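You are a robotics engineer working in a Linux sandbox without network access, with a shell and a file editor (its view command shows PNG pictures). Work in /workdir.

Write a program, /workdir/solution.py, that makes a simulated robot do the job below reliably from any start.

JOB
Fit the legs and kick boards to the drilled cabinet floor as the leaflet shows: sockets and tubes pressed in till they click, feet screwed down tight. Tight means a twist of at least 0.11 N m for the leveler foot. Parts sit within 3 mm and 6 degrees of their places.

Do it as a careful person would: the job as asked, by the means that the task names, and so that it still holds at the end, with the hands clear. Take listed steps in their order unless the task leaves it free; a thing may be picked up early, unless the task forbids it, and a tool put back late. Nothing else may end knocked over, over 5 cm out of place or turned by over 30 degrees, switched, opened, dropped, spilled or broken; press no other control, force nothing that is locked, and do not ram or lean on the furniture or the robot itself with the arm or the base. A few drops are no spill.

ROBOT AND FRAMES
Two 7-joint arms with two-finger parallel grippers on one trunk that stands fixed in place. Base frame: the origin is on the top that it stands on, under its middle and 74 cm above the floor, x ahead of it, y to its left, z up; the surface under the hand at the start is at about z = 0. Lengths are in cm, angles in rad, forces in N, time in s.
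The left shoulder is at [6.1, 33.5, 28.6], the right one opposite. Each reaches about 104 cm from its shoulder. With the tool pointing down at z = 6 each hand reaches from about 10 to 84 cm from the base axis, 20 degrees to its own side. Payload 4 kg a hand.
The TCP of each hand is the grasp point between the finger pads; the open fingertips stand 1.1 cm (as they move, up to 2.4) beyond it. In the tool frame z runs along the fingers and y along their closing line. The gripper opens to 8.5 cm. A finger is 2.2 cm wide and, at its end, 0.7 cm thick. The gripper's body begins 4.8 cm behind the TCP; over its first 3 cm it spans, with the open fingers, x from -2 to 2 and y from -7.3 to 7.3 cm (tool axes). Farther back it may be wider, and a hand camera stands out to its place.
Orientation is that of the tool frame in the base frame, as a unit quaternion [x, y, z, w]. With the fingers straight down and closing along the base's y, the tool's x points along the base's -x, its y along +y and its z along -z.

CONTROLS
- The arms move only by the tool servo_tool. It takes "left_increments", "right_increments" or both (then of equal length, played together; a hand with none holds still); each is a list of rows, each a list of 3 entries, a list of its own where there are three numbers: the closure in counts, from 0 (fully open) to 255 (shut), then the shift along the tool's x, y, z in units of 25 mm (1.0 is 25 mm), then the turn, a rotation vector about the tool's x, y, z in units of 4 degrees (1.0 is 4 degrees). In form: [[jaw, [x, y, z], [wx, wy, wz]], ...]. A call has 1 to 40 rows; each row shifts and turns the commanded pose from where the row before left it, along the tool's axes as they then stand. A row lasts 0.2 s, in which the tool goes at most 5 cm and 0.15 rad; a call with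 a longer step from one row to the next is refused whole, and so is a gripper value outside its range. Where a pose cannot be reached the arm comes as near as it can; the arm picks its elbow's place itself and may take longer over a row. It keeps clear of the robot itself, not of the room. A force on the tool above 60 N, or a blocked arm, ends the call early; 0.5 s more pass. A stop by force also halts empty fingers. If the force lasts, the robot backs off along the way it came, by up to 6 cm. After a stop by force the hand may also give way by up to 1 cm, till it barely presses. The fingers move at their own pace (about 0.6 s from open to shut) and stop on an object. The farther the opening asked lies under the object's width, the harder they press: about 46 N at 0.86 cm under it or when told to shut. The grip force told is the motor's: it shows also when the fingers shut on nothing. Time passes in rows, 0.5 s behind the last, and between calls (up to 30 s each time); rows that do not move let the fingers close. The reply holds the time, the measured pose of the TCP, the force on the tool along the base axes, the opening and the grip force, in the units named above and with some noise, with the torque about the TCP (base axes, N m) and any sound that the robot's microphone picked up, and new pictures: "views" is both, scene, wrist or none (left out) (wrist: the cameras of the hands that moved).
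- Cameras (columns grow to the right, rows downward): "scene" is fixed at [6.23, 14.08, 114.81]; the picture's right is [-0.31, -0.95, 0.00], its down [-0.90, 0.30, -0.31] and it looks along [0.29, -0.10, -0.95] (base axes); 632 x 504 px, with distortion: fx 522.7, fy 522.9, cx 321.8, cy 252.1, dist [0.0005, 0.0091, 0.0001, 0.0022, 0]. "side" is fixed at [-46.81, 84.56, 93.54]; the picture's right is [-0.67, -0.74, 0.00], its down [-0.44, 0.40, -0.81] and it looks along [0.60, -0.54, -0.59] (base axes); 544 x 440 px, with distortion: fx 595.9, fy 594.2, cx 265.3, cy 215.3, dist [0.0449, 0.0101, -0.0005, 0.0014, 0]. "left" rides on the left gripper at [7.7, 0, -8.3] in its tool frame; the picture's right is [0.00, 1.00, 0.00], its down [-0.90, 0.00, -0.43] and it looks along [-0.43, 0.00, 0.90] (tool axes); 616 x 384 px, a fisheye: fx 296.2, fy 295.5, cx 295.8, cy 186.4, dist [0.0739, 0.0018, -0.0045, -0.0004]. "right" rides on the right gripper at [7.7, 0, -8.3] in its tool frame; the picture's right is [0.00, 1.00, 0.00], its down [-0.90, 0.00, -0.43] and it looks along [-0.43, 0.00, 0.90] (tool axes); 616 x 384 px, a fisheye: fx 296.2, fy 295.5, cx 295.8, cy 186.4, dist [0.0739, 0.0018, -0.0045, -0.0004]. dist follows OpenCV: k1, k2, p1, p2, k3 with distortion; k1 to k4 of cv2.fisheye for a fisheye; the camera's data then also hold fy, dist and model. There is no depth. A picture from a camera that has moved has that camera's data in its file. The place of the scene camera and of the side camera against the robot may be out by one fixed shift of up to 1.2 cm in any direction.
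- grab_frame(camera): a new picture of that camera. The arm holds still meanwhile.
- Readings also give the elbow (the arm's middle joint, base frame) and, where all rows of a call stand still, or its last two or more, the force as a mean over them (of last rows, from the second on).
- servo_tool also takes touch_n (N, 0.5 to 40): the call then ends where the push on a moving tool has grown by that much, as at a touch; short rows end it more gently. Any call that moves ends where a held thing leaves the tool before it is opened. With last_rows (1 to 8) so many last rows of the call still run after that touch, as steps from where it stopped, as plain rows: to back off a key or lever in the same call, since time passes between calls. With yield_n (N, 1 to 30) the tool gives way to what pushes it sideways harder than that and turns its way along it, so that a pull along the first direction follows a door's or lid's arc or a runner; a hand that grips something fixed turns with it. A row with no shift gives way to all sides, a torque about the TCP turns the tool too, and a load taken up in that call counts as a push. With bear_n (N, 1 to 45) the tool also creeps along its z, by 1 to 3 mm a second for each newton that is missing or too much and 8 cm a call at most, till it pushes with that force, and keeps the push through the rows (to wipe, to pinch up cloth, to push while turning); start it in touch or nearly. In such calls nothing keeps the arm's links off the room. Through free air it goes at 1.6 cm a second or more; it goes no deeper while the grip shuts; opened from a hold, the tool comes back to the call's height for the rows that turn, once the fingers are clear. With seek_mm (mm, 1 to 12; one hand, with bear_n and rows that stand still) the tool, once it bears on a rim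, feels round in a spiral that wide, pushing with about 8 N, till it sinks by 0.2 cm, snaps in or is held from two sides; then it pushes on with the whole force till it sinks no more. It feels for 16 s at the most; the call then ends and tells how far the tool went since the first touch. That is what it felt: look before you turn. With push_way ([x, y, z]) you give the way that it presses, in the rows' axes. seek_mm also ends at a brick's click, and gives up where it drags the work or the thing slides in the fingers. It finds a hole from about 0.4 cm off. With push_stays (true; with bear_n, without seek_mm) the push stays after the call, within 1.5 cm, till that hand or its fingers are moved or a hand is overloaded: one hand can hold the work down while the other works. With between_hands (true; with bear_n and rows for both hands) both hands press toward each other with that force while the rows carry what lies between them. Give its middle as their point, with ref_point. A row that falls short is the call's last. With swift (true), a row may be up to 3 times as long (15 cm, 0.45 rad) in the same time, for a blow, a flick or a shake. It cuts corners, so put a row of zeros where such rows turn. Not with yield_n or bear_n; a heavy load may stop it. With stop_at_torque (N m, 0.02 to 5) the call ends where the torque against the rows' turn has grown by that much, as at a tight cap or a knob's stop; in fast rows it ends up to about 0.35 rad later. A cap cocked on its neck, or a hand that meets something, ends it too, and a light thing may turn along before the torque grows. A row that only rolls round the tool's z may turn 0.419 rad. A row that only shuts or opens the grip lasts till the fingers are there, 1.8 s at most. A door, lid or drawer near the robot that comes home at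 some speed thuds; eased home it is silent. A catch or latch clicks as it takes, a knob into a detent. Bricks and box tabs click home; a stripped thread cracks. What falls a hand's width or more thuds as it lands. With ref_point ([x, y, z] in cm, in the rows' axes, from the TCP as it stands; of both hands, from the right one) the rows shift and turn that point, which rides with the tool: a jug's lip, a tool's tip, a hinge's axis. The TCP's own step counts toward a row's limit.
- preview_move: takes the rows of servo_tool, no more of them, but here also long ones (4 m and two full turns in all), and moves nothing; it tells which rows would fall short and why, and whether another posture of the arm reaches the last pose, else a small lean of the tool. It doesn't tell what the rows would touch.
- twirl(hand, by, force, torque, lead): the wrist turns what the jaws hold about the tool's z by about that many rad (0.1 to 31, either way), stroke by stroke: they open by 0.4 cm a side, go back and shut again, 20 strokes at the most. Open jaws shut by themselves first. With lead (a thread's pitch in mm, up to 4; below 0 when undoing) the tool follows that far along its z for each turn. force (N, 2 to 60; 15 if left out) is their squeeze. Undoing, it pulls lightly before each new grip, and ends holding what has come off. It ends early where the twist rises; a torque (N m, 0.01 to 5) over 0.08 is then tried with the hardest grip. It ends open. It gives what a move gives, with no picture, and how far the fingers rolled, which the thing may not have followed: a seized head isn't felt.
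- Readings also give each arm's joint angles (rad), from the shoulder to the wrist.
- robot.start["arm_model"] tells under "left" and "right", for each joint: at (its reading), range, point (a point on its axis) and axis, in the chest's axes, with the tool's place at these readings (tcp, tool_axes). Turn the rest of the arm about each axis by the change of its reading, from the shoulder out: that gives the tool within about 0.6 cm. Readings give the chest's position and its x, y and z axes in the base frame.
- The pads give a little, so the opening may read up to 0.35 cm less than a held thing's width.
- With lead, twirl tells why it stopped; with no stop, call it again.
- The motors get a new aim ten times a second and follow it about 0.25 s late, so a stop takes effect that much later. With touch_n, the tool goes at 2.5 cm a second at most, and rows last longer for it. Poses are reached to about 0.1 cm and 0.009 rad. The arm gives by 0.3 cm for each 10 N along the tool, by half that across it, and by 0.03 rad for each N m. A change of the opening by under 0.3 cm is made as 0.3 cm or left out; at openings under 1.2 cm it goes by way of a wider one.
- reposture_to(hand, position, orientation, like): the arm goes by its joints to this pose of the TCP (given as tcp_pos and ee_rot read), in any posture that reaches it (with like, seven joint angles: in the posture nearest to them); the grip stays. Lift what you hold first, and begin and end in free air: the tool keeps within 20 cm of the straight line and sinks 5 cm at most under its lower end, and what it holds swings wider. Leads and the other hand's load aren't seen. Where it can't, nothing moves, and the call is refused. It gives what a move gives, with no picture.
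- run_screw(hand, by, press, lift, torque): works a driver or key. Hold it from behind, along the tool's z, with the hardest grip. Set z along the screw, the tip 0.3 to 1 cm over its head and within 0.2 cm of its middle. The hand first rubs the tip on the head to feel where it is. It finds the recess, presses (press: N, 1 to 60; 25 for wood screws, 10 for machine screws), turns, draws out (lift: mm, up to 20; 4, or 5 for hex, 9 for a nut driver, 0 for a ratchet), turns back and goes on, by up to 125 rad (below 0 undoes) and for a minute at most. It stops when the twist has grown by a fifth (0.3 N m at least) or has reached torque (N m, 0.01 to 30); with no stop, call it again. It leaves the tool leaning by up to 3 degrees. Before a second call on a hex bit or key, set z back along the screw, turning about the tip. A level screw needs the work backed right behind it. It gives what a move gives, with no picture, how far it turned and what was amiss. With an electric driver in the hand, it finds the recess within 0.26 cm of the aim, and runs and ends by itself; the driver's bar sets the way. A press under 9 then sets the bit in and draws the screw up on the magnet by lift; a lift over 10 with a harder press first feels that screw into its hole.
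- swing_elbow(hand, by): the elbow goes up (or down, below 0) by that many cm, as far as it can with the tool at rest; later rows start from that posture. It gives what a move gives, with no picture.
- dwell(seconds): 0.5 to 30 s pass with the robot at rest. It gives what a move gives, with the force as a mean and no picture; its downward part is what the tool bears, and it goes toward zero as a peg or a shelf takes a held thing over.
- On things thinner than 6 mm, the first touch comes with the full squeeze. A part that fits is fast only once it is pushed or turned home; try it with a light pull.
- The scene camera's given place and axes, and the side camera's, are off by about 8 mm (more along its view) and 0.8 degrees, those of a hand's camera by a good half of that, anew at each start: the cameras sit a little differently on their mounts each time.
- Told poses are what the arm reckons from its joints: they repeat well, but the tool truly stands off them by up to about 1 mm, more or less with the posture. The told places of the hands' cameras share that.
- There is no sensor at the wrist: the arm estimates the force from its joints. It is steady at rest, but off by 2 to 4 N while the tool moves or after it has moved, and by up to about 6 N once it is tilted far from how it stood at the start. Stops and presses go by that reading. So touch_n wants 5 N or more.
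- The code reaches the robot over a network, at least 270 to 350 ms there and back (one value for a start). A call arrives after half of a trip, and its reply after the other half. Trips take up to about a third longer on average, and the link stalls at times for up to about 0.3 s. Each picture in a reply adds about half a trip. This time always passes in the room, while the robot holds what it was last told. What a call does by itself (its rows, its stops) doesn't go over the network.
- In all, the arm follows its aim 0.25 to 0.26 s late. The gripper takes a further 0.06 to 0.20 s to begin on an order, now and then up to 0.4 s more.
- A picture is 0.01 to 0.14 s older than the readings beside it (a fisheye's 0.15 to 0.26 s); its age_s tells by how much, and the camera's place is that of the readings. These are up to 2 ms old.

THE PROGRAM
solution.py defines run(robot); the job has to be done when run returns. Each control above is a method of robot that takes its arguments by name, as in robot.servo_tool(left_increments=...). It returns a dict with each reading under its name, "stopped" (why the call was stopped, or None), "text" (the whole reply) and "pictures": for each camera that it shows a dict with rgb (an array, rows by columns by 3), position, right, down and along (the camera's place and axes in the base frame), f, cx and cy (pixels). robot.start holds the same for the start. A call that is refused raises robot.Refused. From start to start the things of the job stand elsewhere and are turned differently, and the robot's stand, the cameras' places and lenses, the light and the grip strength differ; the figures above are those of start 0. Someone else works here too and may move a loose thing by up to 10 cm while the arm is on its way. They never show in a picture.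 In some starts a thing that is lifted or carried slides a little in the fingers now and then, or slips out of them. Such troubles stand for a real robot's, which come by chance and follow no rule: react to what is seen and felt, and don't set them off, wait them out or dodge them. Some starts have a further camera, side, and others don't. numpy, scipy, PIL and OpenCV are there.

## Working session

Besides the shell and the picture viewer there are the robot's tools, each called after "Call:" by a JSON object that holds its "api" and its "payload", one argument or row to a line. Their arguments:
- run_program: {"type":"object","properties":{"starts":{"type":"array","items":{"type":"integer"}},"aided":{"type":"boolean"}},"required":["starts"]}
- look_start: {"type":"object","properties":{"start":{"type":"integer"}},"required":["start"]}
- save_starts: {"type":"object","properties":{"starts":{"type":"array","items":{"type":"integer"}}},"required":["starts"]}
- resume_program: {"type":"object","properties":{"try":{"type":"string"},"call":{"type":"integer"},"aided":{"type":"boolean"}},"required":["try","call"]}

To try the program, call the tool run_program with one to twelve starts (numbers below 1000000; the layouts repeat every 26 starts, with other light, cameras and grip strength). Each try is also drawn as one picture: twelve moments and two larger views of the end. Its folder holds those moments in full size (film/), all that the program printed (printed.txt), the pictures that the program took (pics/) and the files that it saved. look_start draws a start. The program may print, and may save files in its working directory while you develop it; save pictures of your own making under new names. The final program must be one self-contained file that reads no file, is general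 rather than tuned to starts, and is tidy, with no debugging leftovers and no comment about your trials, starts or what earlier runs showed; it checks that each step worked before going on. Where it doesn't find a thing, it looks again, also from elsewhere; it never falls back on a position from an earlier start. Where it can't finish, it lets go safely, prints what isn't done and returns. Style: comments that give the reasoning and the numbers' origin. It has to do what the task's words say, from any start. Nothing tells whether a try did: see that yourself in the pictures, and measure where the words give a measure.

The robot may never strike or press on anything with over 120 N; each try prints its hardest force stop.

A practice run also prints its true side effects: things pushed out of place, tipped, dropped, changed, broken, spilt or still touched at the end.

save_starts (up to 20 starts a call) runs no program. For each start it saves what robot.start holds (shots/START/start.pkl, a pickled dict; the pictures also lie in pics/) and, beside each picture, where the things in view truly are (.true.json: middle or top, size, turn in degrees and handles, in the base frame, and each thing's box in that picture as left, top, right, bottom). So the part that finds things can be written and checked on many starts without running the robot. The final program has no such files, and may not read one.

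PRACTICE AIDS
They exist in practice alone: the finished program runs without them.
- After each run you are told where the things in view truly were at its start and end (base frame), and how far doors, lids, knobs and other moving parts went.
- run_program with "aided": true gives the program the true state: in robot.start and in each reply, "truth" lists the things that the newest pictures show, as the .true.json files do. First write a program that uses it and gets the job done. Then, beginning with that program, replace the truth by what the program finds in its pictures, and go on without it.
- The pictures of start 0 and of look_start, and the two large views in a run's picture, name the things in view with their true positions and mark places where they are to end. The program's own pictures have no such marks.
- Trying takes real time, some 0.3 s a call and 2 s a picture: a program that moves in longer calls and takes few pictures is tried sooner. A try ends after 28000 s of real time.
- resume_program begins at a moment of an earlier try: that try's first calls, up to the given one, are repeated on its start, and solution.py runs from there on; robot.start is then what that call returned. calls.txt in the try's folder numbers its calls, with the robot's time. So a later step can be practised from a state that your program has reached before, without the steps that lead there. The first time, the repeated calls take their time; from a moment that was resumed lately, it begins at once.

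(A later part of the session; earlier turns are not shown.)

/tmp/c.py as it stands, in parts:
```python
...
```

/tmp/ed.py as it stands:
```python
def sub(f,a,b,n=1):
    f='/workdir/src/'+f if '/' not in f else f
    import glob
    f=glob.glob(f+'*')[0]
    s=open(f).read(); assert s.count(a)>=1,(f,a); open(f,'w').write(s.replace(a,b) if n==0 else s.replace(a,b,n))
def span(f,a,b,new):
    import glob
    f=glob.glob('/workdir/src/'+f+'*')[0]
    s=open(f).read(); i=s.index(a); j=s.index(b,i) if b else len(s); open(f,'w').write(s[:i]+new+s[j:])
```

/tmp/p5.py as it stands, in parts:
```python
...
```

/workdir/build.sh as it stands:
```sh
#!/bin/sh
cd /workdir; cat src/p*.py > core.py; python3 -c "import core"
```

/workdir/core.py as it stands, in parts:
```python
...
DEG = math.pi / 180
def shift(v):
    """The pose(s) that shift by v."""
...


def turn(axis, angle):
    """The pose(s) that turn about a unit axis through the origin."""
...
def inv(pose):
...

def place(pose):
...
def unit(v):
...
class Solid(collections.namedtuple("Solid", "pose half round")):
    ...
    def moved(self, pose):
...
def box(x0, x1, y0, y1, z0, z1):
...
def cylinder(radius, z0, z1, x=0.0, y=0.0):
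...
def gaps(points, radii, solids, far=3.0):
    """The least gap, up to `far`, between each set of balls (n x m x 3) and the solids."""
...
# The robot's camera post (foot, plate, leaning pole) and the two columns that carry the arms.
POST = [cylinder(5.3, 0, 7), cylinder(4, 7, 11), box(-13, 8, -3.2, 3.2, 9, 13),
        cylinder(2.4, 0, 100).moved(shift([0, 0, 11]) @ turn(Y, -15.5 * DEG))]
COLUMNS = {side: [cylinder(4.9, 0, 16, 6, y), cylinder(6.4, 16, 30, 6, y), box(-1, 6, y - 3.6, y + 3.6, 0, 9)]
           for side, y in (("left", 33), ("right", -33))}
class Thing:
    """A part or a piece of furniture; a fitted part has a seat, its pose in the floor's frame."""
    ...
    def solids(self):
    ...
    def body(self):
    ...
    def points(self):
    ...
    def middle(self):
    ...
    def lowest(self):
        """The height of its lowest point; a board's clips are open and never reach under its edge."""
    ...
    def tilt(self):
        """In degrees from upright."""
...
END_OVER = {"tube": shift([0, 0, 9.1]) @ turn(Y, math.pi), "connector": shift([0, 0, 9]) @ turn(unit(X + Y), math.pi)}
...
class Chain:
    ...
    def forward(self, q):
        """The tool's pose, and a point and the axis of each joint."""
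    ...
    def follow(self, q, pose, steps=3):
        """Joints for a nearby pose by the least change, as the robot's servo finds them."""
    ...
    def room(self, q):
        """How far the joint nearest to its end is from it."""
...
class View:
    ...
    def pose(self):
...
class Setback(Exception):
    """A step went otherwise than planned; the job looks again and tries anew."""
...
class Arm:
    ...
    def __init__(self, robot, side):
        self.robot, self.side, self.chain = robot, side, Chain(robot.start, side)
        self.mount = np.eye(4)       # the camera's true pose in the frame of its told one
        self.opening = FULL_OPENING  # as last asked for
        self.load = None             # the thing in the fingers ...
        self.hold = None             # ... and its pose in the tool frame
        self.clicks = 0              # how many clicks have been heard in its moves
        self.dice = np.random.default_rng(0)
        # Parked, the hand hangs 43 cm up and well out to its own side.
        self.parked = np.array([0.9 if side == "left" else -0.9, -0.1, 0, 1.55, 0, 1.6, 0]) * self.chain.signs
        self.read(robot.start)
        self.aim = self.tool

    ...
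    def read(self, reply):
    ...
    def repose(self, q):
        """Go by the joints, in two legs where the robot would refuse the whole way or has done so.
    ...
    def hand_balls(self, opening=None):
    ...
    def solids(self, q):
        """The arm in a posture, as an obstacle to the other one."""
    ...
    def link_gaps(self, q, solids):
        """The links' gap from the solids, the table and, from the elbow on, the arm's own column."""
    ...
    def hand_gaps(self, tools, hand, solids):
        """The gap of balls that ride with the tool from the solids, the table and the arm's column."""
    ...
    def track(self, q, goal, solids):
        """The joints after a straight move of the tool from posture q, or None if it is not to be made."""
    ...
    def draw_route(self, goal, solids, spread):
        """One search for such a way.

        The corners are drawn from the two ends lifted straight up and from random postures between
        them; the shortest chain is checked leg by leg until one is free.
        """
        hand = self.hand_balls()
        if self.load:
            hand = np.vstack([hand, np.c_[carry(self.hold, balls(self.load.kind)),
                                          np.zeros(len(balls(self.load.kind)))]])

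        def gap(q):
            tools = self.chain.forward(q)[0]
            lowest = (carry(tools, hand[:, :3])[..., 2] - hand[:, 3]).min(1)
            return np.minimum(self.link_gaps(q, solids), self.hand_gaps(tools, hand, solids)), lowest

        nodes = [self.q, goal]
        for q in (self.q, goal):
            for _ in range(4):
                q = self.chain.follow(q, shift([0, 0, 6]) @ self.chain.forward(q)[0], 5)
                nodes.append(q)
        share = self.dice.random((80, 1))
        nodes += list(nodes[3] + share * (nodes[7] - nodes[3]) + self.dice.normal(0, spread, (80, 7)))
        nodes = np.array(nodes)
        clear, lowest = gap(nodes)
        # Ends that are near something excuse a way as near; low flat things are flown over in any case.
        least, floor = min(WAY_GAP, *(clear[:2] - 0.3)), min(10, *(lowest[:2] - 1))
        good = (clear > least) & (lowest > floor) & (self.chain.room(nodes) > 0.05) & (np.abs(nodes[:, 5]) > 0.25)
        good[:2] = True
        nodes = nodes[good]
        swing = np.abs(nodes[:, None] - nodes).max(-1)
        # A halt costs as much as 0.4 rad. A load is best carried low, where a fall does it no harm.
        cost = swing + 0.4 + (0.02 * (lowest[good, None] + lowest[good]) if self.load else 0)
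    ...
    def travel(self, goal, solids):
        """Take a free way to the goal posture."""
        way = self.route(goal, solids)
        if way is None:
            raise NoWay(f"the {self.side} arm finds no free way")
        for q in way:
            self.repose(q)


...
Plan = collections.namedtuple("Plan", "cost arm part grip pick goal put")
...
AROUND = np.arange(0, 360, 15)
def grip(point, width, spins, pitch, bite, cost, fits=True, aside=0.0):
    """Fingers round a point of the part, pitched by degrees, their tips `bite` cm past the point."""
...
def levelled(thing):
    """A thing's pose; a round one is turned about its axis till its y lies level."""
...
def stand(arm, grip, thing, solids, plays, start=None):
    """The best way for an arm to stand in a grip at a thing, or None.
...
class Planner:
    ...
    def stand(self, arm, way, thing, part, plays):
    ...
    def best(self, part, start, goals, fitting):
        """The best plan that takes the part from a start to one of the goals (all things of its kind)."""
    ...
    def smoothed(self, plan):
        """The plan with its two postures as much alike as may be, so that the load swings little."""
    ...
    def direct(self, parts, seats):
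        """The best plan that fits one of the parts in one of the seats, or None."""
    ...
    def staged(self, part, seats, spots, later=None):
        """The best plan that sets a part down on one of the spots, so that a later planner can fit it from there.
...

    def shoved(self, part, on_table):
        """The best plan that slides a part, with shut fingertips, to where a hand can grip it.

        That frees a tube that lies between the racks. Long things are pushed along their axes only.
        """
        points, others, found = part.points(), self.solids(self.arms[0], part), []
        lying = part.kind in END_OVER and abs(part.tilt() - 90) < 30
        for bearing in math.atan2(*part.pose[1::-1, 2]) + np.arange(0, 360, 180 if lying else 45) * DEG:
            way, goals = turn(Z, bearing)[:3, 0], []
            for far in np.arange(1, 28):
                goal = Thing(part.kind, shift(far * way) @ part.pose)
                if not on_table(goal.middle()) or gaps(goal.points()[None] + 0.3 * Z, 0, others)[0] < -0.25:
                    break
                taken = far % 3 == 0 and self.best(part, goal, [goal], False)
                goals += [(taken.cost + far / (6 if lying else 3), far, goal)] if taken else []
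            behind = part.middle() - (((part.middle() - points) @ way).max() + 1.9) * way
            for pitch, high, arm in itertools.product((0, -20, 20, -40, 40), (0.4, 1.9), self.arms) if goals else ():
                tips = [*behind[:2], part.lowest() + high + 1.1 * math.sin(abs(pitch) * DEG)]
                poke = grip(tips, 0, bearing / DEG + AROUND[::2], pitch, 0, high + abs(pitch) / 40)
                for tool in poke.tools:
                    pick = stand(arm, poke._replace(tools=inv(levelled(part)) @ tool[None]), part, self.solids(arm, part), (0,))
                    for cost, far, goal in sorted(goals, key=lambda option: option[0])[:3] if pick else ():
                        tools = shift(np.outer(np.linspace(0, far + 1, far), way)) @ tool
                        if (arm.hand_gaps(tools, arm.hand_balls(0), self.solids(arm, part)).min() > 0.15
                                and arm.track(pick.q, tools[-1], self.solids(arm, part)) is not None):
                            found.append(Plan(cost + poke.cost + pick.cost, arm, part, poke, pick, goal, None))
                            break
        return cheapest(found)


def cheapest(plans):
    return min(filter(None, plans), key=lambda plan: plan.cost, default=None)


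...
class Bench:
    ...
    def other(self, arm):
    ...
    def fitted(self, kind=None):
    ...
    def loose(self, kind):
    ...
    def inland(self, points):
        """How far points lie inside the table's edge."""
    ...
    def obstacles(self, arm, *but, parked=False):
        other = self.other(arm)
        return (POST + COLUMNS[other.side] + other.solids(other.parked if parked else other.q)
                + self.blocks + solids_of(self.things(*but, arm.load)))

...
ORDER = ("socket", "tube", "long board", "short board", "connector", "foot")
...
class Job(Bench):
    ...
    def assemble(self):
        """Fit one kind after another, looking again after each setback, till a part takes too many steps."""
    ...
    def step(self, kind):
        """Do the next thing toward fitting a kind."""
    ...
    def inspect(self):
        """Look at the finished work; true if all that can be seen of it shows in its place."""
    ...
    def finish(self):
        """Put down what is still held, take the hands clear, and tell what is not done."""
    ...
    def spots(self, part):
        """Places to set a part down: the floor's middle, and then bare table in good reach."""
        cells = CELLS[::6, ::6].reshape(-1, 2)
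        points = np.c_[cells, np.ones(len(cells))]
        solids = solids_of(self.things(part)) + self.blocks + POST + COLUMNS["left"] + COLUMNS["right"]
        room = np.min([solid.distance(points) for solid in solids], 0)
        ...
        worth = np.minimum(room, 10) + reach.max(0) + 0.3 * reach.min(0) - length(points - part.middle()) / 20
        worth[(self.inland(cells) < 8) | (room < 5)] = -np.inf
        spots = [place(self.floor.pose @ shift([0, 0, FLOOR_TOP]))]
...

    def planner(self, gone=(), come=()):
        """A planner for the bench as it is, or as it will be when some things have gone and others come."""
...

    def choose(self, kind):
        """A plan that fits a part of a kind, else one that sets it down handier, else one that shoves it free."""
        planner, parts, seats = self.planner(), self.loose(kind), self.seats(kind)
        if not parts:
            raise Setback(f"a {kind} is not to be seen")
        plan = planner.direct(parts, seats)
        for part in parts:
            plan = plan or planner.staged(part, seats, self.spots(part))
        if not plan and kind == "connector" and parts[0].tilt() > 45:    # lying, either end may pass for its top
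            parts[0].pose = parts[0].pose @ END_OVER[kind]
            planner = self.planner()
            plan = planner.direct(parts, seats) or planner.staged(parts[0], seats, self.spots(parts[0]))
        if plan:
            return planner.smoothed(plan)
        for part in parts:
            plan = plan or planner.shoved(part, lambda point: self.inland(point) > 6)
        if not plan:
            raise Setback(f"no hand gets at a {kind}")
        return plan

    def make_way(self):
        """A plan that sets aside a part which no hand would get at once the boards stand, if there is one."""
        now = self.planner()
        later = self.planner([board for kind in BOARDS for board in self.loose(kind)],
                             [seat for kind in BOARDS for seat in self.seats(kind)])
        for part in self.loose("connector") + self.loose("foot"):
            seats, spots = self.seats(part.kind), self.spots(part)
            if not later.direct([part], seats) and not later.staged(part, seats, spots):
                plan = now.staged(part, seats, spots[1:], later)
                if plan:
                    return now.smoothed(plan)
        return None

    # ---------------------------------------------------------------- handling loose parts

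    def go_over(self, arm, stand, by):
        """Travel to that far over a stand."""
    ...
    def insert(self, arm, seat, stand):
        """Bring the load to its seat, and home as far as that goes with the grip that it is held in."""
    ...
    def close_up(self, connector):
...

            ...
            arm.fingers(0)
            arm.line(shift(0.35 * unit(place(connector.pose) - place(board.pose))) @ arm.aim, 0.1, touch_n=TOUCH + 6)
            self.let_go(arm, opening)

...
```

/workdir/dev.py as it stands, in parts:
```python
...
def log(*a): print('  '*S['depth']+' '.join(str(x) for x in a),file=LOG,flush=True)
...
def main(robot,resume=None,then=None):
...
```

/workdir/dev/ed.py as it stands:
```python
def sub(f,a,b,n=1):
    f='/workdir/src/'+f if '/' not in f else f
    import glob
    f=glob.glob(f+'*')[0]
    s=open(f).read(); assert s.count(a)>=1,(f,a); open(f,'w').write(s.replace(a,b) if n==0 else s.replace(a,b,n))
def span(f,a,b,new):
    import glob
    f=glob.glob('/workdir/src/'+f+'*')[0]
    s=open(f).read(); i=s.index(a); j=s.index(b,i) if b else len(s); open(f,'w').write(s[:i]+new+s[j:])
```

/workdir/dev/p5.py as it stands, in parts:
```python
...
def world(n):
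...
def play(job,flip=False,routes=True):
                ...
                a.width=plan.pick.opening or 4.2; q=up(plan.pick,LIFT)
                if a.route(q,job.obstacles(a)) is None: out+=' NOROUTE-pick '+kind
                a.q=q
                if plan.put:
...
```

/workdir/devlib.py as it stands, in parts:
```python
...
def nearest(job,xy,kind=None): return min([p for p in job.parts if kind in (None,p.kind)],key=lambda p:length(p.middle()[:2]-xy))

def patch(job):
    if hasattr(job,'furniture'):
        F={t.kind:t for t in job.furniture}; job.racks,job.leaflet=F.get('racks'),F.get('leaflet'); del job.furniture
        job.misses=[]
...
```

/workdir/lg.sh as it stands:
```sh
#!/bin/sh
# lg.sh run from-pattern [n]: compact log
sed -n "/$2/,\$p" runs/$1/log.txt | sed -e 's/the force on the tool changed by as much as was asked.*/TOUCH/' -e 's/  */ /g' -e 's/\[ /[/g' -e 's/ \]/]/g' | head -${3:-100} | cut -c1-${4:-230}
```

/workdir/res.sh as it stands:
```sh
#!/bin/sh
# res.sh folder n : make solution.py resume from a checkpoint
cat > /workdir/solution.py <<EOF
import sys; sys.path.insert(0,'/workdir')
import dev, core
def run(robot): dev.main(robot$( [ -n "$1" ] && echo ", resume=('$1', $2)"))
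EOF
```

```bash
cd /workdir && cat > /tmp/t2.py <<'EOF'
import sys; sys.path.insert(0,'/workdir'); sys.path.insert(0,'/workdir/dev')
from p5 import *
old=Arm.route
def route(self,goal,solids):
    r=old(self,goal,solids)
    if r is None:
        for q in (self.q,goal):
            t=self.chain.forward(q)[0]
            print(self.side,'q',q,'at',place(t),'z',t[:3,2],'link %.1f hand %.1f room %.2f'%(self.link_gaps(q[None],solids)[0],self.hand_gaps(t[None],self.hand_balls(),solids)[0],self.chain.room(q)))
            for _ in range(4):
                q=self.chain.follow(q,shift([0,0,6])@self.chain.forward(q)[0],5); t=self.chain.forward(q)[0]
                print('     up',q,'link %.1f hand %.1f room %.2f'%(self.link_gaps(q[None],solids)[0],self.hand_gaps(t[None],self.hand_balls(),solids)[0],self.chain.room(q)))
        print()
    return r
Arm.route=route
for n,f in ((16,False),(5,True),(8,True),(18,True)): print(n,play(world(n),f))
EOF
OMP_NUM_THREADS=1 python3 /tmp/t2.py 2>&1 | head -90
```

```text
right q [ 0.52  1.02  0.01  1.23 -1.18  1.23  2.17] at [46.19 20.83 15.56] z [-0.39  0.77 -0.5 ] link 3.0 hand 2.6 room 0.82
     up [ 0.53  0.93  0.03  1.2  -1.15  1.28  2.06] link 3.0 hand 3.0 room 0.76
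     up [ 0.54  0.85  0.04  1.15 -1.13  1.34  1.94] link 3.0 hand 3.0 room 0.70
     up [ 0.54  0.8   0.05  1.06 -1.11  1.41  1.81] link 3.0 hand 3.0 room 0.63
     up [ 0.54  0.76  0.06  0.93 -1.09  1.49  1.67] link 3.0 hand 3.0 room 0.55
right q [ 2.42  1.37  1.58  1.56 -0.87  1.29 -1.58] at [12.66 16.67 10.18] z [ 0.53 -0.08 -0.84] link 2.8 hand 3.0 room 0.64
     up [ 2.42  1.28  1.65  1.51 -0.79  1.37 -1.56] link 1.3 hand 3.0 room 0.64
     up [ 2.41  1.2   1.7   1.43 -0.72  1.46 -1.55] link -0.1 hand 3.0 room 0.58
     up [ 2.39  1.11  1.75  1.33 -0.65  1.56 -1.55] link -1.6 hand 3.0 room 0.48
     up [ 2.36  1.03  1.78  1.19 -0.6   1.68 -1.55] link -4.1 hand 3.0 room 0.36

right q [2.51 1.21 1.05 1.46 0.07 1.1  1.32] at [ 9.97 18.   13.57] z [ 0.87  0.   -0.5 ] link 3.0 hand 2.1 room 0.54
     up [2.52 1.12 1.1  1.44 0.11 1.16 1.38] link 3.0 hand 1.7 room 0.53
     up [2.53 1.03 1.14 1.4  0.16 1.24 1.44] link 3.0 hand 1.7 room 0.52
     up [2.53 0.95 1.18 1.33 0.21 1.34 1.51] link 1.5 hand 1.7 room 0.52
     up [2.52 0.88 1.2  1.23 0.24 1.44 1.59] link -0.5 hand 1.7 room 0.53
right q [ 1.45  0.63 -0.    1.51  0.    1.    1.69] at [12.   18.   14.51] z [ 0.  0. -1.] link 3.0 hand 3.0 room 1.02
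     up [ 1.45  0.57 -0.    1.42  0.    1.16  1.69] link 3.0 hand 3.0 room 0.89
     up [ 1.45  0.52  0.    1.3  -0.    1.32  1.69] link 3.0 hand 3.0 room 0.72
     up [ 1.45  0.49  0.    1.14 -0.    1.5   1.69] link 2.3 hand 3.0 room 0.54
     up [ 1.45  0.5   0.01  0.95 -0.    1.7   1.69] link 2.3 hand 1.7 room 0.35

16  NOROUTE-pick tube STAGE:tube[16. 18.]->[12. 18.]/0 NOROUTE-pick tube STAGE:tube[11.  3.]->[38. 13.]/90 worst 4s
left q [ 0.86  0.58 -0.03  1.96  0.87  1.1   0.64] at [43.6  19.98 16.03] z [ 0.38  0.6  -0.71] link 3.0 hand 2.9 room 0.57
     up [ 0.84  0.46 -0.05  1.9   0.82  1.23  0.78] link 3.0 hand 3.0 room 0.63
     up [ 0.84  0.36 -0.06  1.82  0.78  1.36  0.91] link 3.0 hand 3.0 room 0.69
     up [ 0.83  0.29 -0.06  1.7   0.76  1.49  1.04] link 3.0 hand 3.0 room 0.55
     up [ 0.83  0.25 -0.06  1.57  0.75  1.62  1.17] link 3.0 hand 3.0 room 0.42
left q [ 2.47  1.12  1.07  1.65 -0.17  0.93 -1.65] at [ 12.3  -13.98   9.74] z [ 0.71  0.05 -0.7 ] link 2.1 hand 3.0 room 0.59
     up [ 2.49  1.02  1.13  1.62 -0.11  1.02 -1.61] link 0.2 hand 3.0 room 0.56
     up [ 2.51  0.93  1.19  1.57 -0.05  1.13 -1.57] link -1.7 hand 3.0 room 0.54
     up [ 2.52  0.85  1.24  1.49  0.    1.25 -1.52] link -3.5 hand 3.0 room 0.53
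     up [ 2.52  0.78  1.28  1.38  0.05  1.38 -1.47] link -5.0 hand 3.0 room 0.53

left q [ 2.47  1.12  1.07  1.65 -0.17  0.93 -1.65] at [ 12.3  -13.98   9.74] z [ 0.71  0.05 -0.7 ] link 2.1 hand 3.0 room 0.59
     up [ 2.49  1.02  1.13  1.62 -0.11  1.02 -1.61] link 0.2 hand 3.0 room 0.56
     up [ 2.51  0.93  1.19  1.57 -0.05  1.13 -1.57] link -1.7 hand 3.0 room 0.54
     up [ 2.52  0.85  1.24  1.49  0.    1.25 -1.52] link -3.5 hand 3.0 room 0.53
     up [ 2.52  0.78  1.28  1.38  0.05  1.38 -1.47] link -5.0 hand 3.0 room 0.53
left q [ 1.15  0.78 -0.01  1.62  0.81  1.2   0.75] at [42.44  1.23 13.53] z [ 0.52  0.48 -0.71] link 3.0 hand 3.0 room 0.84
     up [ 1.14  0.68 -0.03  1.58  0.78  1.3   0.86] link 3.0 hand 3.0 room 0.74
     up [ 1.14  0.6  -0.03  1.51  0.76  1.42  0.96] link 3.0 hand 3.0 room 0.63
     up [ 1.13  0.54 -0.04  1.41  0.75  1.54  1.07] link 3.0 hand 3.0 room 0.51
     up [ 1.14  0.49 -0.04  1.28  0.75  1.66  1.19] link 3.0 hand 3.0 room 0.38

5  NOROUTE-pick tube NOROUTE-put tube worst 1s
left q [ 1.58  1.28 -1.06  1.37  0.2   1.64 -1.04] at [-21.     9.97  13.57] z [-0.    0.87 -0.5 ] link 3.0 hand 3.0 room 0.40
     up [ 1.57  1.19 -1.1   1.36  0.13  1.72 -1.08] link 3.0 hand 3.0 room 0.33
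     up [ 1.57  1.1  -1.15  1.31  0.05  1.81 -1.13] link 3.0 hand 3.0 room 0.24
     up [ 1.57  1.03 -1.18  1.24 -0.02  1.91 -1.19] link 3.0 hand 3.0 room 0.14
     up [ 1.59  0.96 -1.21  1.14 -0.1   2.02 -1.26] link 2.9 hand 3.0 room 0.02
left q [ 1.98  0.39 -0.64  2.07  0.33  0.78  1.89] at [-21.    12.    14.51] z [-0.  0. -1.] link 3.0 hand 3.0 room 0.46
     up [ 1.9   0.28 -0.71  1.97  0.22  0.97  2.  ] link 3.0 hand 3.0 room 0.56
     up [ 1.85  0.19 -0.74  1.84  0.14  1.16  2.08] link 3.0 hand 3.0 room 0.69
     up [ 1.82  0.14 -0.75  1.69  0.1   1.35  2.13] link 3.0 hand 3.0 room 0.69
     up [ 1.81  0.11 -0.75  1.52  0.08  1.54  2.15] link 3.0 hand 3.0 room 0.50

8  STAGE:tube[ 26. -31.]->[29. -4.]/90 STAGE:tube[ 42. -20.]->[-21.  12.]/0 NOROUTE-pick tube worst 3s
left q [-0.9  -0.1   0.    1.55  0.    1.6   0.  ] at [24.66 56.31 43.4 ] z [ 0.06  0.07 -1.  ] link 3.0 hand 3.0 room 0.44
     up [-0.9  -0.07  0.    1.33  0.    1.79 -0.  ] link 3.0 hand 3.0 room 0.25
     up [-0.89 -0.01  0.01  1.06  0.    2.   -0.  ] link 3.0 hand 3.0 room 0.04
     up [-0.89  0.1   0.02  0.7  -0.    2.25  0.  ] link 3.0 hand 3.0 room -0.20
     up [-0.92  0.47  0.04 -0.25 -0.06  2.81 -0.01] link 3.0 hand 3.0 room -0.77
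left q [ 2.47  1.17  1.05  1.4  -0.18  1.03 -1.6 ] at [  5.38 -21.68   9.74] z [ 0.7  -0.07 -0.71] link 3.0 hand 1.1 room 0.58
     up [ 2.48  1.08  1.09  1.37 -0.14  1.12 -1.56] link 3.0 hand -0.3 room 0.57
     up [ 2.49  1.    1.13  1.31 -0.09  1.22 -1.52] link 2.1 hand -0.8 room 0.57
     up [ 2.48  0.93  1.16  1.23 -0.05  1.34 -1.47] link 0.3 hand -0.8 room 0.57
     up [ 2.46  0.87  1.19  1.11 -0.02  1.46 -1.42] link -1.5 hand -0.9 room 0.58

left q [ 2.47  1.17  1.05  1.4  -0.18  1.03 -1.6 ] at [  5.38 -21.68   9.74] z [ 0.7  -0.07 -0.71] link 3.0 hand 1.4 room 0.58
     up [ 2.48  1.08  1.09  1.37 -0.14  1.12 -1.56] link 3.0 hand 0.7 room 0.57
     up [ 2.49  1.    1.13  1.31 -0.09  1.22 -1.52] link 2.1 hand 0.3 room 0.57
     up [ 2.48  0.93  1.16  1.23 -0.05  1.34 -1.47] link 0.3 hand 0.2 room 0.57
     up [ 2.46  0.87  1.19  1.11 -0.02  1.46 -1.42] link -1.5 hand 0.2 room 0.58
left q [ 0.94  0.61 -0.02  2.03  0.83  1.08  0.51] at [39.54 20.04 13.53] z [ 0.35  0.61 -0.71] link 3.0 hand 3.0 room 0.50
     up [ 0.92  0.48 -0.04  1.98  0.77  1.21  0.65] link 3.0 hand 3.0 room 0.55
     up [ 0.91  0.37 -0.05  1.9   0.73  1.35  0.78] link 3.0 hand 3.0 room 0.63
     up [ 0.91  0.29 -0.06  1.8   0.71  1.49  0.9 ] link 3.0 hand 3.0 room 0.55
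     up [ 0.91  0.23 -0.05  1.67  0.71  1.63  1.03] link 3.0 hand 3.0 room 0.41

18  NOROUTE-pick tube NOROUTE-put tube STAGE:tube[ 26. -28.]->[ 48. -33.]/0 FAIL no hand gets at a tube [(array([ 29.1, -16.3,   1.5]), 91)]
```

```bash
cd /workdir && python3 - <<'EOF'
exec(open('/workdir/dev/ed.py').read())
sub('p4','''        The corners are drawn from the two ends lifted straight up and from random postures between
        them; the shortest chain is checked leg by leg until one is free.''','''        The corners are drawn from the two ends lifted straight up or shifted aside, from the way that
        the arm has come by, and from random postures between; the shortest chain is checked leg by
        leg until one is free.''')
sub('p4','''        nodes = np.array(nodes)
        clear,''','''        for q in (self.q, goal):
            aside = shift(self.dice.uniform([-1, -1, 0], [1, 1, 1], (16, 3)) * 50 * spread)
            nodes += list(self.chain.follow(np.tile(q, (16, 1)), aside @ self.chain.forward(q)[0], 5))
        nodes = np.array(nodes + self.trail)
        clear,''')
sub('p4','''        for q in way:
            self.repose(q)''','''        self.trail = [*self.trail[-4:], self.q, *way]
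        for q in way:
            self.repose(q)''')
sub('p4','''        self.dice = np.random.default_rng(0)
''','''        self.trail = []              # the corners of its last ways
        self.dice = np.random.default_rng(0)
''')
sub('p7','worth[(self.inland(cells) < 8) | (room < 5)]','worth[(self.inland(cells) < 8) | (room < 5) | (cells[:, 0] < 8)]')
s=open('devlib.py').read()
s=s.replace("def patch(job):\n","def patch(job):\n    for a in job.arms: a.trail=getattr(a,'trail',[])\n")
open('devlib.py','w').write(s)
s=open('dev/p5.py').read()
s=s.replace("""                if a.route(q,job.obstacles(a)) is None: out+=' NOROUTE-pick '+kind
""","""                w=a.route(q,job.obstacles(a))
                if w is None: out+=' NOROUTE-pick '+kind
                else: a.trail=[*a.trail[-4:],a.q,*w]
""")
open('dev/p5.py','w').write(s)
EOF
./build.sh; OMP_NUM_THREADS=1 timeout 570 python3 dev/p5.py 1 5 8 16 18
```

```text
1  STAGE:tube[  2. -12.]->[36.  7.]/0 worst 3s
1f NOROUTE-pick tube NOROUTE-put tube STAGE:tube[12.  4.]->[36.  7.]/90 STAGE:tube[ 17. -40.]->[36.  7.]/90 STAGE:tube[ 30. -45.]->[36.  7.]/90 worst 3s
5  STAGE:tube[18. 22.]->[36. 12.]/0 STAGE:tube[ 28. -32.]->[36. 12.]/0 worst 2s
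5f NOROUTE-pick tube NOROUTE-put tube worst 1s
8  STAGE:tube[ 26. -31.]->[ 48. -57.]/0 worst 2s
8f STAGE:tube[ 26. -31.]->[29. -4.]/90 NOROUTE-put tube STAGE:tube[ 42. -20.]->[  9. -18.]/0 NOROUTE-pick tube worst 3s
16  NOROUTE-pick tube STAGE:tube[16. 18.]->[12. 18.]/0 NOROUTE-pick tube STAGE:tube[11.  3.]->[38. 13.]/90 worst 4s
16f STAGE:tube[ 54. -29.]->[ 66. -24.]/0 worst 1s
18  STAGE:tube[ 47. -25.]->[ 48. -33.]/0 FAIL no hand gets at a tube [(array([ 29.1, -16.3,   1.5]), 89)]
18f NOROUTE-pick tube NOROUTE-put tube STAGE:tube[ 26. -28.]->[ 48. -33.]/0 FAIL no hand gets at a tube [(array([ 29.1, -16.3,   1.5]), 91)]
```

```bash
cd /workdir && python3 - <<'EOF'
exec(open('/workdir/dev/ed.py').read())
sub('p1','''POST = [cylinder(5.3, 0, 7), cylinder(4, 7, 11), box(-13, 8, -3.2, 3.2, 9, 13),
        cylinder(2.4, 0, 100).moved(shift([0, 0, 11]) @ turn(Y, -15.5 * DEG))]
''','''POLE = shift([0, 0, 11]) @ turn(Y, -15.5 * DEG)
POST = [cylinder(5.3, 0, 7), cylinder(4, 7, 11), box(-13, 8, -3.2, 3.2, 9, 13), cylinder(2.4, 0, 100).moved(POLE)]
BEHIND_POST = box(-80, 0, -1, 1, 0, 100).moved(POLE)     # an arm that reaches round the back finds no way out
''')
sub('p6','return (POST + COLUMNS[other.side]','return (POST + [BEHIND_POST] + COLUMNS[other.side]')
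EOF
./build.sh; sed -i 's/((16,False),(5,True),(8,True),(18,True))/((16,False),(5,True),(1,True),(8,True))/' /tmp/t2.py; OMP_NUM_THREADS=1 python3 /tmp/t2.py 2>&1 | head -60
```

```text
16  STAGE:tube[16. 18.]->[12. 18.]/0 STAGE:tube[11.  3.]->[38. 13.]/90 worst 3s
5  worst 1s
1  STAGE:tube[12.  4.]->[36.  7.]/90 STAGE:tube[ 17. -40.]->[36.  7.]/90 STAGE:tube[ 30. -45.]->[36.  7.]/90 worst 3s
8  STAGE:tube[ 26. -31.]->[29. -4.]/90 STAGE:tube[ 42. -20.]->[  9. -18.]/0 worst 3s
```

```bash
cd /workdir && cat > /tmp/t3.py <<'EOF'
import sys; sys.path.insert(0,'/workdir'); sys.path.insert(0,'/workdir/dev')
from p5 import *
for n in (18,23):
    job=world(n); print(play(job,False,False))
    t=job.loose('tube')[0]; R=inv(job.racks.pose)
    print('tube in rack frame',place(R@t.pose@shift([0,0,4.55])),(R@t.pose)[:3,2], 'feet',[place(R@f.pose).round(1) for f in job.loose('foot')],'floor',place(R@job.floor.pose))
    pl=job.planner(); others=pl.solids(job.arms[0],t)
    for s in (0,180):
        way=turn(Z,math.atan2(*t.pose[1::-1,2])+s*DEG)[:3,0]
        o=[]
        for far in range(0,28,3):
            g=Thing('tube',shift(far*way)@t.pose)
            o.append('%d:%.2f/%.0f/%s'%(far,gaps(g.points()[None]+0.3*Z,0,others)[0],job.inland(g.middle()),bool(pl.best(t,g,[g],False))))
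        print(way,' '.join(o))
EOF
OMP_NUM_THREADS=1 python3 /tmp/t3.py
```

```text
 STAGE:tube[ 47. -25.]->[ 48. -33.]/0 FAIL no hand gets at a tube [(array([ 29.1, -16.3,   1.5]), 89)]
tube in rack frame [-3.37 -3.8   1.47] [1.   0.02 0.01] feet [array([  2.7, -15. ,  -0. ]), array([-12.8,  -7.4,   0.2]), array([15.5, -3.6, -0. ]), array([-21.3,  -2.9,  -0.1])] floor [-1.77 26.16 -0.  ]
[1.   0.02 0.  ] 0:-0.03/26/False 3:0.02/26/False 6:0.08/26/False 9:0.13/26/False 12:0.06/25/False 15:-0.87/23/False 18:-0.90/21/False 21:-0.87/19/True 24:-0.88/17/True 27:1.24/14/True
[-1.   -0.02  0.  ] 0:-0.03/26/False 3:-0.08/26/False 6:-0.08/26/False 9:-0.06/26/False 12:-0.81/26/True 15:-0.80/24/True 18:-0.80/21/False 21:-0.74/18/True 24:-0.65/15/True 27:2.25/12/True
 FAIL no hand gets at a tube [(array([ 38.6, -13.4,   1.4]), 90)]
tube in rack frame [1.12 4.03 1.44] [1.   0.04 0.01] feet [array([ 1.8, -3.2, -0. ]), array([-7. ,  4.2, -0.1]), array([  3.3, -17.9,  -0.1]), array([-6.4, -4.3, -0.1])] floor [-2.25 36.15 -0.  ]
[1.   0.04 0.  ] 0:0.36/34/False 3:0.36/34/False 6:0.28/31/False 9:0.15/28/False 12:0.09/25/False 15:0.12/22/True 18:0.14/19/True 21:1.54/16/True 24:3.00/13/True 27:3.00/10/True
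[-1.   -0.04  0.  ] 0:0.36/34/False 3:-0.85/34/False 6:-0.85/34/False 9:-0.82/34/False 12:-0.82/31/False 15:0.06/28/True 18:0.04/25/True 21:0.06/22/True 24:2.28/19/True 27:3.00/16/True
```

```bash
cd /workdir && python3 - <<'EOF'
exec(open('/workdir/dev/ed.py').read())
span('p7','    def choose(self, kind):','    def make_way','''    def choose(self, kind):
        """A plan that fits a part of a kind; else one that sets it down handier, shoves it or clears round it."""
        planner, parts, seats = self.planner(), self.loose(kind), self.seats(kind)
        if not parts:
            raise Setback(f"a {kind} is not to be seen")
        plan = planner.direct(parts, seats)
        for part in parts:
            plan = plan or planner.staged(part, seats, self.spots(part))
        if not plan and kind == "connector" and parts[0].tilt() > 45:    # lying, either end may pass for its top
            parts[0].pose = parts[0].pose @ END_OVER[kind]
            planner = self.planner()
            plan = planner.direct(parts, seats) or planner.staged(parts[0], seats, self.spots(parts[0]))
        for part in parts:
            plan = plan or planner.shoved(part, self.inland)
        for part in parts:
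            plan = plan or self.clear_round(part)
        if not plan:
            raise Setback(f"no hand gets at a {kind}")
        return planner.smoothed(plan) if plan.put else plan

    def clear_round(self, part):
        """A plan that sets a part's neighbour aside: one that alone bars the way to it, else the nearest."""
        def distance(other):
            return part.body().distance(other.points()).min()

        def bars(other):
            planner = self.planner([other])
            return planner.best(part, part, [part], False) or planner.shoved(part, self.inland)

        loose = [other for kind in ORDER for other in self.loose(kind) if other is not part]
        near = sorted((other for other in loose if distance(other) < 15), key=distance)
        plans = (self.planner().staged(other, self.seats(other.kind), self.spots(other)[1:])
                 for other in itertools.chain(filter(bars, near), near))
        return next(filter(None, plans), None)

''')
span('p5','    def shoved(self','def cheapest','''    def shoved(self, part, inland):
        """The best plan that slides a part, with shut fingertips, to where a hand can grip it.

        That frees a tube that lies between the racks. Long things are pushed along their axes only.
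        inland(point) tells how far a point is from the table's edge.
        """
        others, found = self.solids(self.arms[0], part), []
        lying = part.kind in END_OVER and abs(part.tilt() - 90) < 30
        for bearing in math.atan2(*part.pose[1::-1, 2]) / DEG + np.arange(0, 360, 180 if lying else 45):
            way, free = turn(Z, bearing * DEG)[:3, 0], 0
            while free < 27 and inland(part.middle() + free * way) > 7:
                if gaps(part.points()[None] + (free + 1) * way + 0.3 * Z, 0, others)[0] < -0.25:
                    break
                free += 1
            pokes, goals = list(self.pokes(part, bearing)) if free else [], []
            for far in range(free, 0, -3) if pokes else ():
                goal = Thing(part.kind, shift(far * way) @ part.pose)
                if taken := self.best(part, goal, [goal], False):
                    goals.append((taken.cost + far / (6 if lying else 3), far, goal))
            for (arm, poke, pick), (cost, far, goal) in itertools.product(pokes, sorted(goals)[:3]):
                tools, solids = shift(np.outer(np.arange(far + 2), way)) @ pick.tool, self.solids(arm, part)
                if (arm.hand_gaps(tools, arm.hand_balls(0), solids).min() > 0.15
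                        and arm.track(pick.q, tools[-1], solids) is not None):
                    found.append(Plan(cost + poke.cost + pick.cost, arm, part, poke, pick, goal, None))
        return cheapest(found)

    def pokes(self, part, bearing):
        """Arms, grips and stands that have shut fingertips just behind a part, to push it toward the bearing."""
        way = turn(Z, bearing * DEG)[:3, 0]
        behind = part.middle() - (((part.middle() - part.points()) @ way).max() + 1.9) * way
        for pitch, high, spin in itertools.product((0, -20, 20, -40, 40), (0.4, 1.9), AROUND[::2]):
            tips = [*behind[:2], part.lowest() + high + 1.1 * math.sin(abs(pitch) * DEG)]
            poke = grip(tips, 0, [bearing + spin], pitch, 0, high + abs(pitch) / 40)
            poke = poke._replace(tools=inv(levelled(part)) @ poke.tools)
            for arm in self.arms:
                if pick := stand(arm, poke, part, self.solids(arm, part), (0,)):
                    yield arm, poke, pick


''')
EOF
./build.sh; OMP_NUM_THREADS=1 timeout 570 python3 dev/p5.py 3 4 18 21 23
```

```text
3  STAGE:tube[ 23. -46.]->[37. -1.]/90 STAGE:tube[ 17. -33.]->[37. -1.]/90 SHOVE:tube[ 43. -39.]->[ 56. -39.]/90 worst 9s
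3f SHOVE:tube[ 43. -39.]->[ 56. -39.]/90 STAGE:tube[ 56. -39.]->[ 51. -48.]/0 worst 8s
4  STAGE:tube[ 10. -12.]->[36. 20.]/90 SHOVE:tube[ 30. -14.]->[ 18. -14.]/90 worst 15s
4f STAGE:tube[ 10. -12.]->[  9. -12.]/0 STAGE:tube[ 37. -34.]->[15.  0.]/0 SHOVE:tube[ 30. -14.]->[ 21. -14.]/90 worst 15s
18  STAGE:tube[ 47. -25.]->[ 48. -33.]/0 STAGE:foot[ 11. -15.]->[ 60. -15.]/0 SHOVE:tube[ 29. -16.]->[ 17. -17.]/89 STAGE:tube[ 17. -17.]->[31. 14.]/0 worst 23s
18f STAGE:tube[ 26. -28.]->[ 60. -15.]/0 SHOVE:tube[ 29. -16.]->[ 18. -16.]/91 STAGE:tube[ 18. -16.]->[31. 14.]/90 worst 6s
21  STAGE:tube[ 11. -51.]->[37. -3.]/0 SHOVE:tube[ 42. -33.]->[ 54. -33.]/89 STAGE:tube[ 54. -33.]->[ 66. -39.]/0 worst 14s
21f STAGE:tube[ 32. -24.]->[37. -3.]/0 SHOVE:tube[ 42. -33.]->[ 57. -33.]/91 worst 14s
23  STAGE:foot[ 30. -13.]->[12. 12.]/0 SHOVE:tube[ 39. -13.]->[ 54. -13.]/90 worst 17s
23f STAGE:tube[13.  6.]->[35. 19.]/90 STAGE:tube[ 34. -36.]->[35. 19.]/90 STAGE:tube[ 49. -38.]->[ 66. -24.]/0 STAGE:foot[ 30. -13.]->[12. 12.]/0 SHOVE:tube[ 39. -13.]->[ 57. -13.]/90 worst 17s
```

```bash
cd /workdir && grep -n "checkpoint" runs/016_start6/log.txt | tail -8; sed -n 286,290p runs/016_start6/calls.txt | cut -c1-150; cat > solution.py <<'EOF'
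import sys; sys.path.insert(0,'/workdir')
import dev, core
def then(job):
    c=job.fitted('connector')[0]; c.home=False
    job.step('connector')
    job.inspect()
    job.assemble()
    job.inspect()
    job.finish()
def run(robot): dev.main(robot, resume=('016_start6', 288), then=then)
EOF
```

```text
456:== checkpoint 288 foot t 694.7 cpu 39
486:== checkpoint 307 foot t 731.7 cpu 40
506:== checkpoint 317 foot t 847.3 cpu 41
538:== checkpoint 338 foot t 894.1 cpu 42
558:== checkpoint 348 foot t 1020.5 cpu 42
588:== checkpoint 367 foot t 1055.5 cpu 43
608:== checkpoint 377 foot t 1170.6 cpu 44
637:== checkpoint 395 foot t 1205.0 cpu 45
286 693.0 s servo_tool
287 694.7 s servo_tool
288 695.1 s grab_frame
289 698.0 s servo_tool
290 700.7 s reposture_to
```

Call:
{"api": "resume_program", "payload": {
  "try": "016_start6",
  "call": 288,
  "aided": true
}}

```text
start 6: the program ran to its end; ended at 1379 s after 149 calls; force stops 0; side effects: none; picture: runs/018_start6/film.png
truly, at the start (base frame, cm): drilled cabinet floor middle [38.1, 17.0, 0.9], turned -97.0 degrees; long kick board middle [29.2, 52.8, 4.5], turned 163.0 degrees; short kick board middle [37.5, 40.2, 4.5], turned 180.0 degrees; corner connector middle [16.4, 35.8, 4.5], turned -161.0 degrees; leveler socket middle [12.8, -1.2, 2.1], turned -69.0 degrees; leveler socket middle [33.8, -18.0, 2.3], turned -179.0 degrees; leveler socket middle [41.8, -9.5, 2.3], turned -90.0 degrees; leveler socket middle [49.9, -5.4, 2.1], turned -177.0 degrees; leveler tube middle [5.1, -22.1, 1.4], turned -138.0 degrees; leveler tube middle [14.8, 9.6, 1.4], turned -77.0 degrees; leveler tube middle [28.9, -34.0, 1.4], turned 107.0 degrees; leveler tube middle [50.4, -17.5, 4.6],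 turned -90.0 degrees; leveler foot middle [23.2, -13.6, 1.7], turned -135.0 degrees; leveler foot middle [33.2, -25.0, 1.9], turned -90.0 degrees; leveler foot middle [14.7, -14.3, 1.7], turned -173.0 degrees; leveler foot middle [52.9, -30.9, 1.7], turned 103.0 degrees
truly, at the end (base frame, cm): drilled cabinet floor middle [37.7, 17.0, 0.9], turned -98.0 degrees; long kick board middle [28.6, 17.2, 6.3], turned -98.0 degrees; short kick board middle [40.4, 27.8, 6.3], turned 172.0 degrees; corner connector middle [28.5, 31.4, 6.3], turned -95.0 degrees; leveler socket middle [31.6, 27.5, 2.7], turned -148.0 degrees; leveler socket middle [46.5, 25.4, 2.7], turned -94.0 degrees; leveler socket middle [43.8, 6.6, 2.7], turned -53.0 degrees; leveler socket middle [28.9, 8.7, 2.7], turned -178.0 degrees; leveler tube middle [28.9, 8.7, 6.9], turned 161.0 degrees; leveler tube middle [31.6, 27.5, 6.9], turned -83.0 degrees; leveler tube middle [43.8, 6.6, 6.9], turned -143.0 degrees; leveler tube middle [46.5, 25.4, 6.9], turned -83.0 degrees; leveler foot middle [46.5, 25.4, 11.5], turned -68.0 degrees; leveler foot middle [31.6, 27.5, 11.6], turned 76.0 degrees; leveler foot middle [43.8, 6.6, 11.6], turned -78.0 degrees; leveler foot middle [28.9, 8.7, 11.6], turned -124.0 degrees
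All parts are fitted.
t 1378.8 calls 437 cpu 13
```

```bash
cd /workdir && ./lg.sh 018_start6 "checkpoint" 50 170; python3 /tmp/c.py 018_start6; grep -n "over .*connector\|inspect" runs/018_start6/log.txt | cut -c1-200
```

```text
== checkpoint 288 connector t 0 cpu 1
> step connector
 > close_up connector
 #289 697s R servo1 at [24.67 -56.27 43.43] off [-0.02 -0.02 -0.02] F [2.3 -0.1 0.3] w 4.24 q 
 #290 700s L repos at [24.65 56.32 43.49] off [0.02 -0.03 -0.08] F [0.7 1. 0.6] w 4.04 q [-0.9 -0.1 0. 1.5 0. 1.6 0.] 
 #291 703s R repos at [49.57 -26.47 32.77] off [0.01 -0.1 -0.05] F [1.7 -0.7 0.6] w 4.24 q [0.1 0.3 -0. 1.5 0. 1.4 0.1] 
 #292 707s R repos at [26.39 17.02 16.8] off [-0.02 -0.03 -0.02] F [2.3 0. 1.5] w 4.24 q [1.2 0.7 -0. 1.4 0. 1.1 0.3] 
 #293 look 0 right
 floor True floor [38.06 16.89 0.93] tilt 0.2 sc 0.69 ERR [0.06 -0.01 0.03] ttilt 0 dyaw 0.1 change [0.13 0.06 0.07] [0.04 0.04 -0.1]
 over -0.05 askew 0.1 long board [28.85 16.85 6.31] tilt 0.2 sc 0.65 ERR [0.15 0.05 0.01] ttilt 0 dyaw 0.2
 #294 709s R servo1 at [26.43 16.99 16.82] off [-0.06 0. -0.04] F [2.3 -0.1 1.5] w 2.64 q 
 #295 712s R servo8 {'touch_n': 12} at [26.57 17.12 13.22] off [-0.06 0.01 -0.04] F [1.3 -0.9 3.2] w 2.64 q 
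 #296 714s R servo8 {'touch_n': 8} at [26.58 17.15 9.63] off [-0.07 -0.02 0.05] F [0.6 0.6 0.6] w 2.64 q 
 #297 716s R servo1 at [26.56 17.15 9.64] off [-0.05 -0.02 0.04] F [0.5 -0.3 0.2] w 1.2 q 
 #298 718s R servo4 {'touch_n': 12} at [26.6 17.29 9.67] off [-0.04 0.18 0.01] F [0.2 -3.5 1.9] w 1.2 q 
 #299 719s R servo1 at [26.59 17.29 9.66] off [-0.03 0.18 0.02] F [1.2 0.4 0.3] w 2.64 q 
 #300 721s R servo4 at [26.63 17.48 16.66] off [-0.06 -0.01 0.02] F [1. 0. 0.] w 2.64 q 
 #301 722s L servo1 at [24.65 56.31 43.41] off [0.02 -0.02 -0.] F [-0.5 -0.3 1.2] w 4.04 q 
 #302 726s R repos at [49.95 -26.81 32.84] off [-0.04 0.04 -0.04] F [0.7 1. 0.8] w 2.64 q [0.1 0.3 -0. 1.4 0. 1.4 0.1] 
 #303 730s R repos at [24.69 -56.33 43.42] off [-0.04 0.04 -0.01] F [2.3 0.5 1.5] w 2.64 q [-0.9 -0.1 0. 1.6 0. 1.6 -0.] 
 #304 734s L repos at [40.84 30.11 16.62] off [0.08 -0.02 0.06] F [-1.9 1.1 2.4] w 4.04 q [0.1 0.3 -0. 2. 0. 0.8 0.] 
 #305 look 1 left
 floor True floor [38.02 16.92 0.9] tilt 0.1 sc 0.65 ERR [0.02 0.02 0.] ttilt 0 dyaw 0.3 change [-0.04 0.03 -0.03] [0. -0.12 0.15]
 over -0.09 askew 0.3 short board [40.47 27.76 6.2] tilt 0.1 sc 0.67 ERR [-0.03 -0.04 -0.1] ttilt 0 dyaw -0.0
 #306 736s L servo1 at [40.87 30.14 16.66] off [0.05 -0.05 0.02] F [-1.1 2.1 0.8] w 2.64 q 
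 #307 739s L servo8 {'touch_n': 12} at [40.71 30.15 13.09] off [0.06 -0.05 -0.02] F [-0.9 0.8 0.5] w 2.64 q 
 #308 741s L servo7 {'touch_n': 8} at [40.71 30.13 9.5] off [0.06 -0.04 0.07] F [-2.1 0.6 2.6] w 2.64 q 
 #309 742s L servo1 at [40.74 30.12 9.54] off [0.03 -0.03 0.03] F [-2.1 0.4 2.5] w 1.2 q 
 #310 744s L servo4 {'touch_n': 12} at [40.6 30.09 9.55] off [-0.18 0.04 0.03] F [1.5 2. 1.9] w 1.2 q 
 #311 746s L servo1 at [40.4 30.18 9.55] off [0.02 -0.05 0.03] F [-1.2 0.7 0.1] w 2.64 q 
 #312 747s L servo4 at [40.42 30.13 16.66] off [-0. -0.02 -0.08] F [0.3 0.7 0.1] w 2.64 q 
> inspect
 #313 754s L repos at [35.04 15.24 27.18] off [0.03 -0.02 -0.01] F [1.3 0.3 -2.2] w 2.64 q [0.8 0.1 -0.1 2. 0.5 1.1 -1.7] 
 #314 look 2 left
 #315 757s L repos at [37.95 13.46 27.19] off [0.04 0.07 -0.01] F [-0.8 1.7 0.9] w 2.64 q [0.8 0.4 -0. 1.6 0.3 1.5 -2.4] 
 #316 look 3 left
 floor True floor [37.96 16.94 0.88] tilt 0.2 sc 0.68 ERR [-0.04 0.04 -0.02] ttilt 0 dyaw 0.3 change [-0.06 0.02 -0.02] [-0.19 -0.08 0.02]
 over -0.04 askew 0.1 long board [28.78 16.96 6.21] tilt 0.4 sc 0.53 ERR [-0.02 0.06 -0.09] ttilt 0 dyaw 0.2
 over 0.04 askew 0.2 short board [40.26 27.79 6.26] tilt 0.2 sc 0.59 ERR [-0.14 -0.01 -0.04] ttilt 0 dyaw 0.1
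 over 0.13 askew 2.6 connector [28.5 31.13 6.34] tilt 0.2 sc 0.70 ERR [0.1 -0.07 0.04] ttilt 0 dyaw -0.1
== checkpoint 316 foot t 757.4 cpu 3
> step foot
 > choose foot
 plan left cost 0.6 grip 0.0 [14.71 -14.29 1.65] -> [44.29 6.67 12.72] seat tilt 0 z [0.03 0. -1.] [0. -0. -1.] open 7.380000000000001 6.18
 > come_for 
 #317 761s L servo1 at [37.94 13.48 27.19] off [0.05 0.05 -0.01] F [-0.8 1.8 0.8] w 7.4 q 
 #318 765s L repos at [14.56 -14.31 10.7] off [0.09 0.02 0.01] F [-1. 1.9 1.5] w 7.36 q [1.4 0.6 0. 1.7 0. 0.8 -1.5] 
 #319 look 4 left
 part foot [14.84 -14.32 1.69] tilt 2.5 sc 0.55 ERR [0.14 -0.02 -0.01] ttilt 0 moved [0.13 -0.03 0.04]
 > pick_up 
018_start6 #293 -97:9(0,0) #305 -97:5(0,0) #314 -97:3(0,0) #372 -98:3(0,0)
32:> inspect
40:  over 0.13 askew 2.6 connector [28.5  31.13  6.34] tilt 0.2 sc 0.70 ERR [ 0.1  -0.07  0.04] ttilt 0 dyaw -0.1
244:> inspect
256:  over 0.20 askew 2.0 connector [28.57 31.38  6.5 ] tilt 0.3 sc 0.71 ERR [ 0.07 -0.02  0.2 ] ttilt 0 dyaw -1.1
```

```bash
cd /workdir && python3 - <<'EOF'
exec(open('/workdir/dev/ed.py').read())
sub('p7','shift(0.35 * unit(place(connector.pose)','shift(0.45 * unit(place(connector.pose)')
EOF
./build.sh; ./res.sh
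cat > sm.sh <<'EOF'
#!/bin/sh
# sm.sh RUNPREFIX : setbacks and special plans of each start
for d in runs/$1*; do echo "-- $d: $(tail -2 $d/printed.txt | tr '\n' ' ' | cut -c1-150)"; grep -n "SETBACK\|STAGE\|SHOVE\|way (\|Traceback\|> press\|REFUSED" $d/log.txt | sed -e 's/  */ /g' -e 's/\[ /[/g' -e 's/ \]/]/g' -e 's/ z \[.*//' | cut -c1-${2:-130} | head -${3:-14}; done
EOF
chmod +x sm.sh
```

```text
(no output)
```

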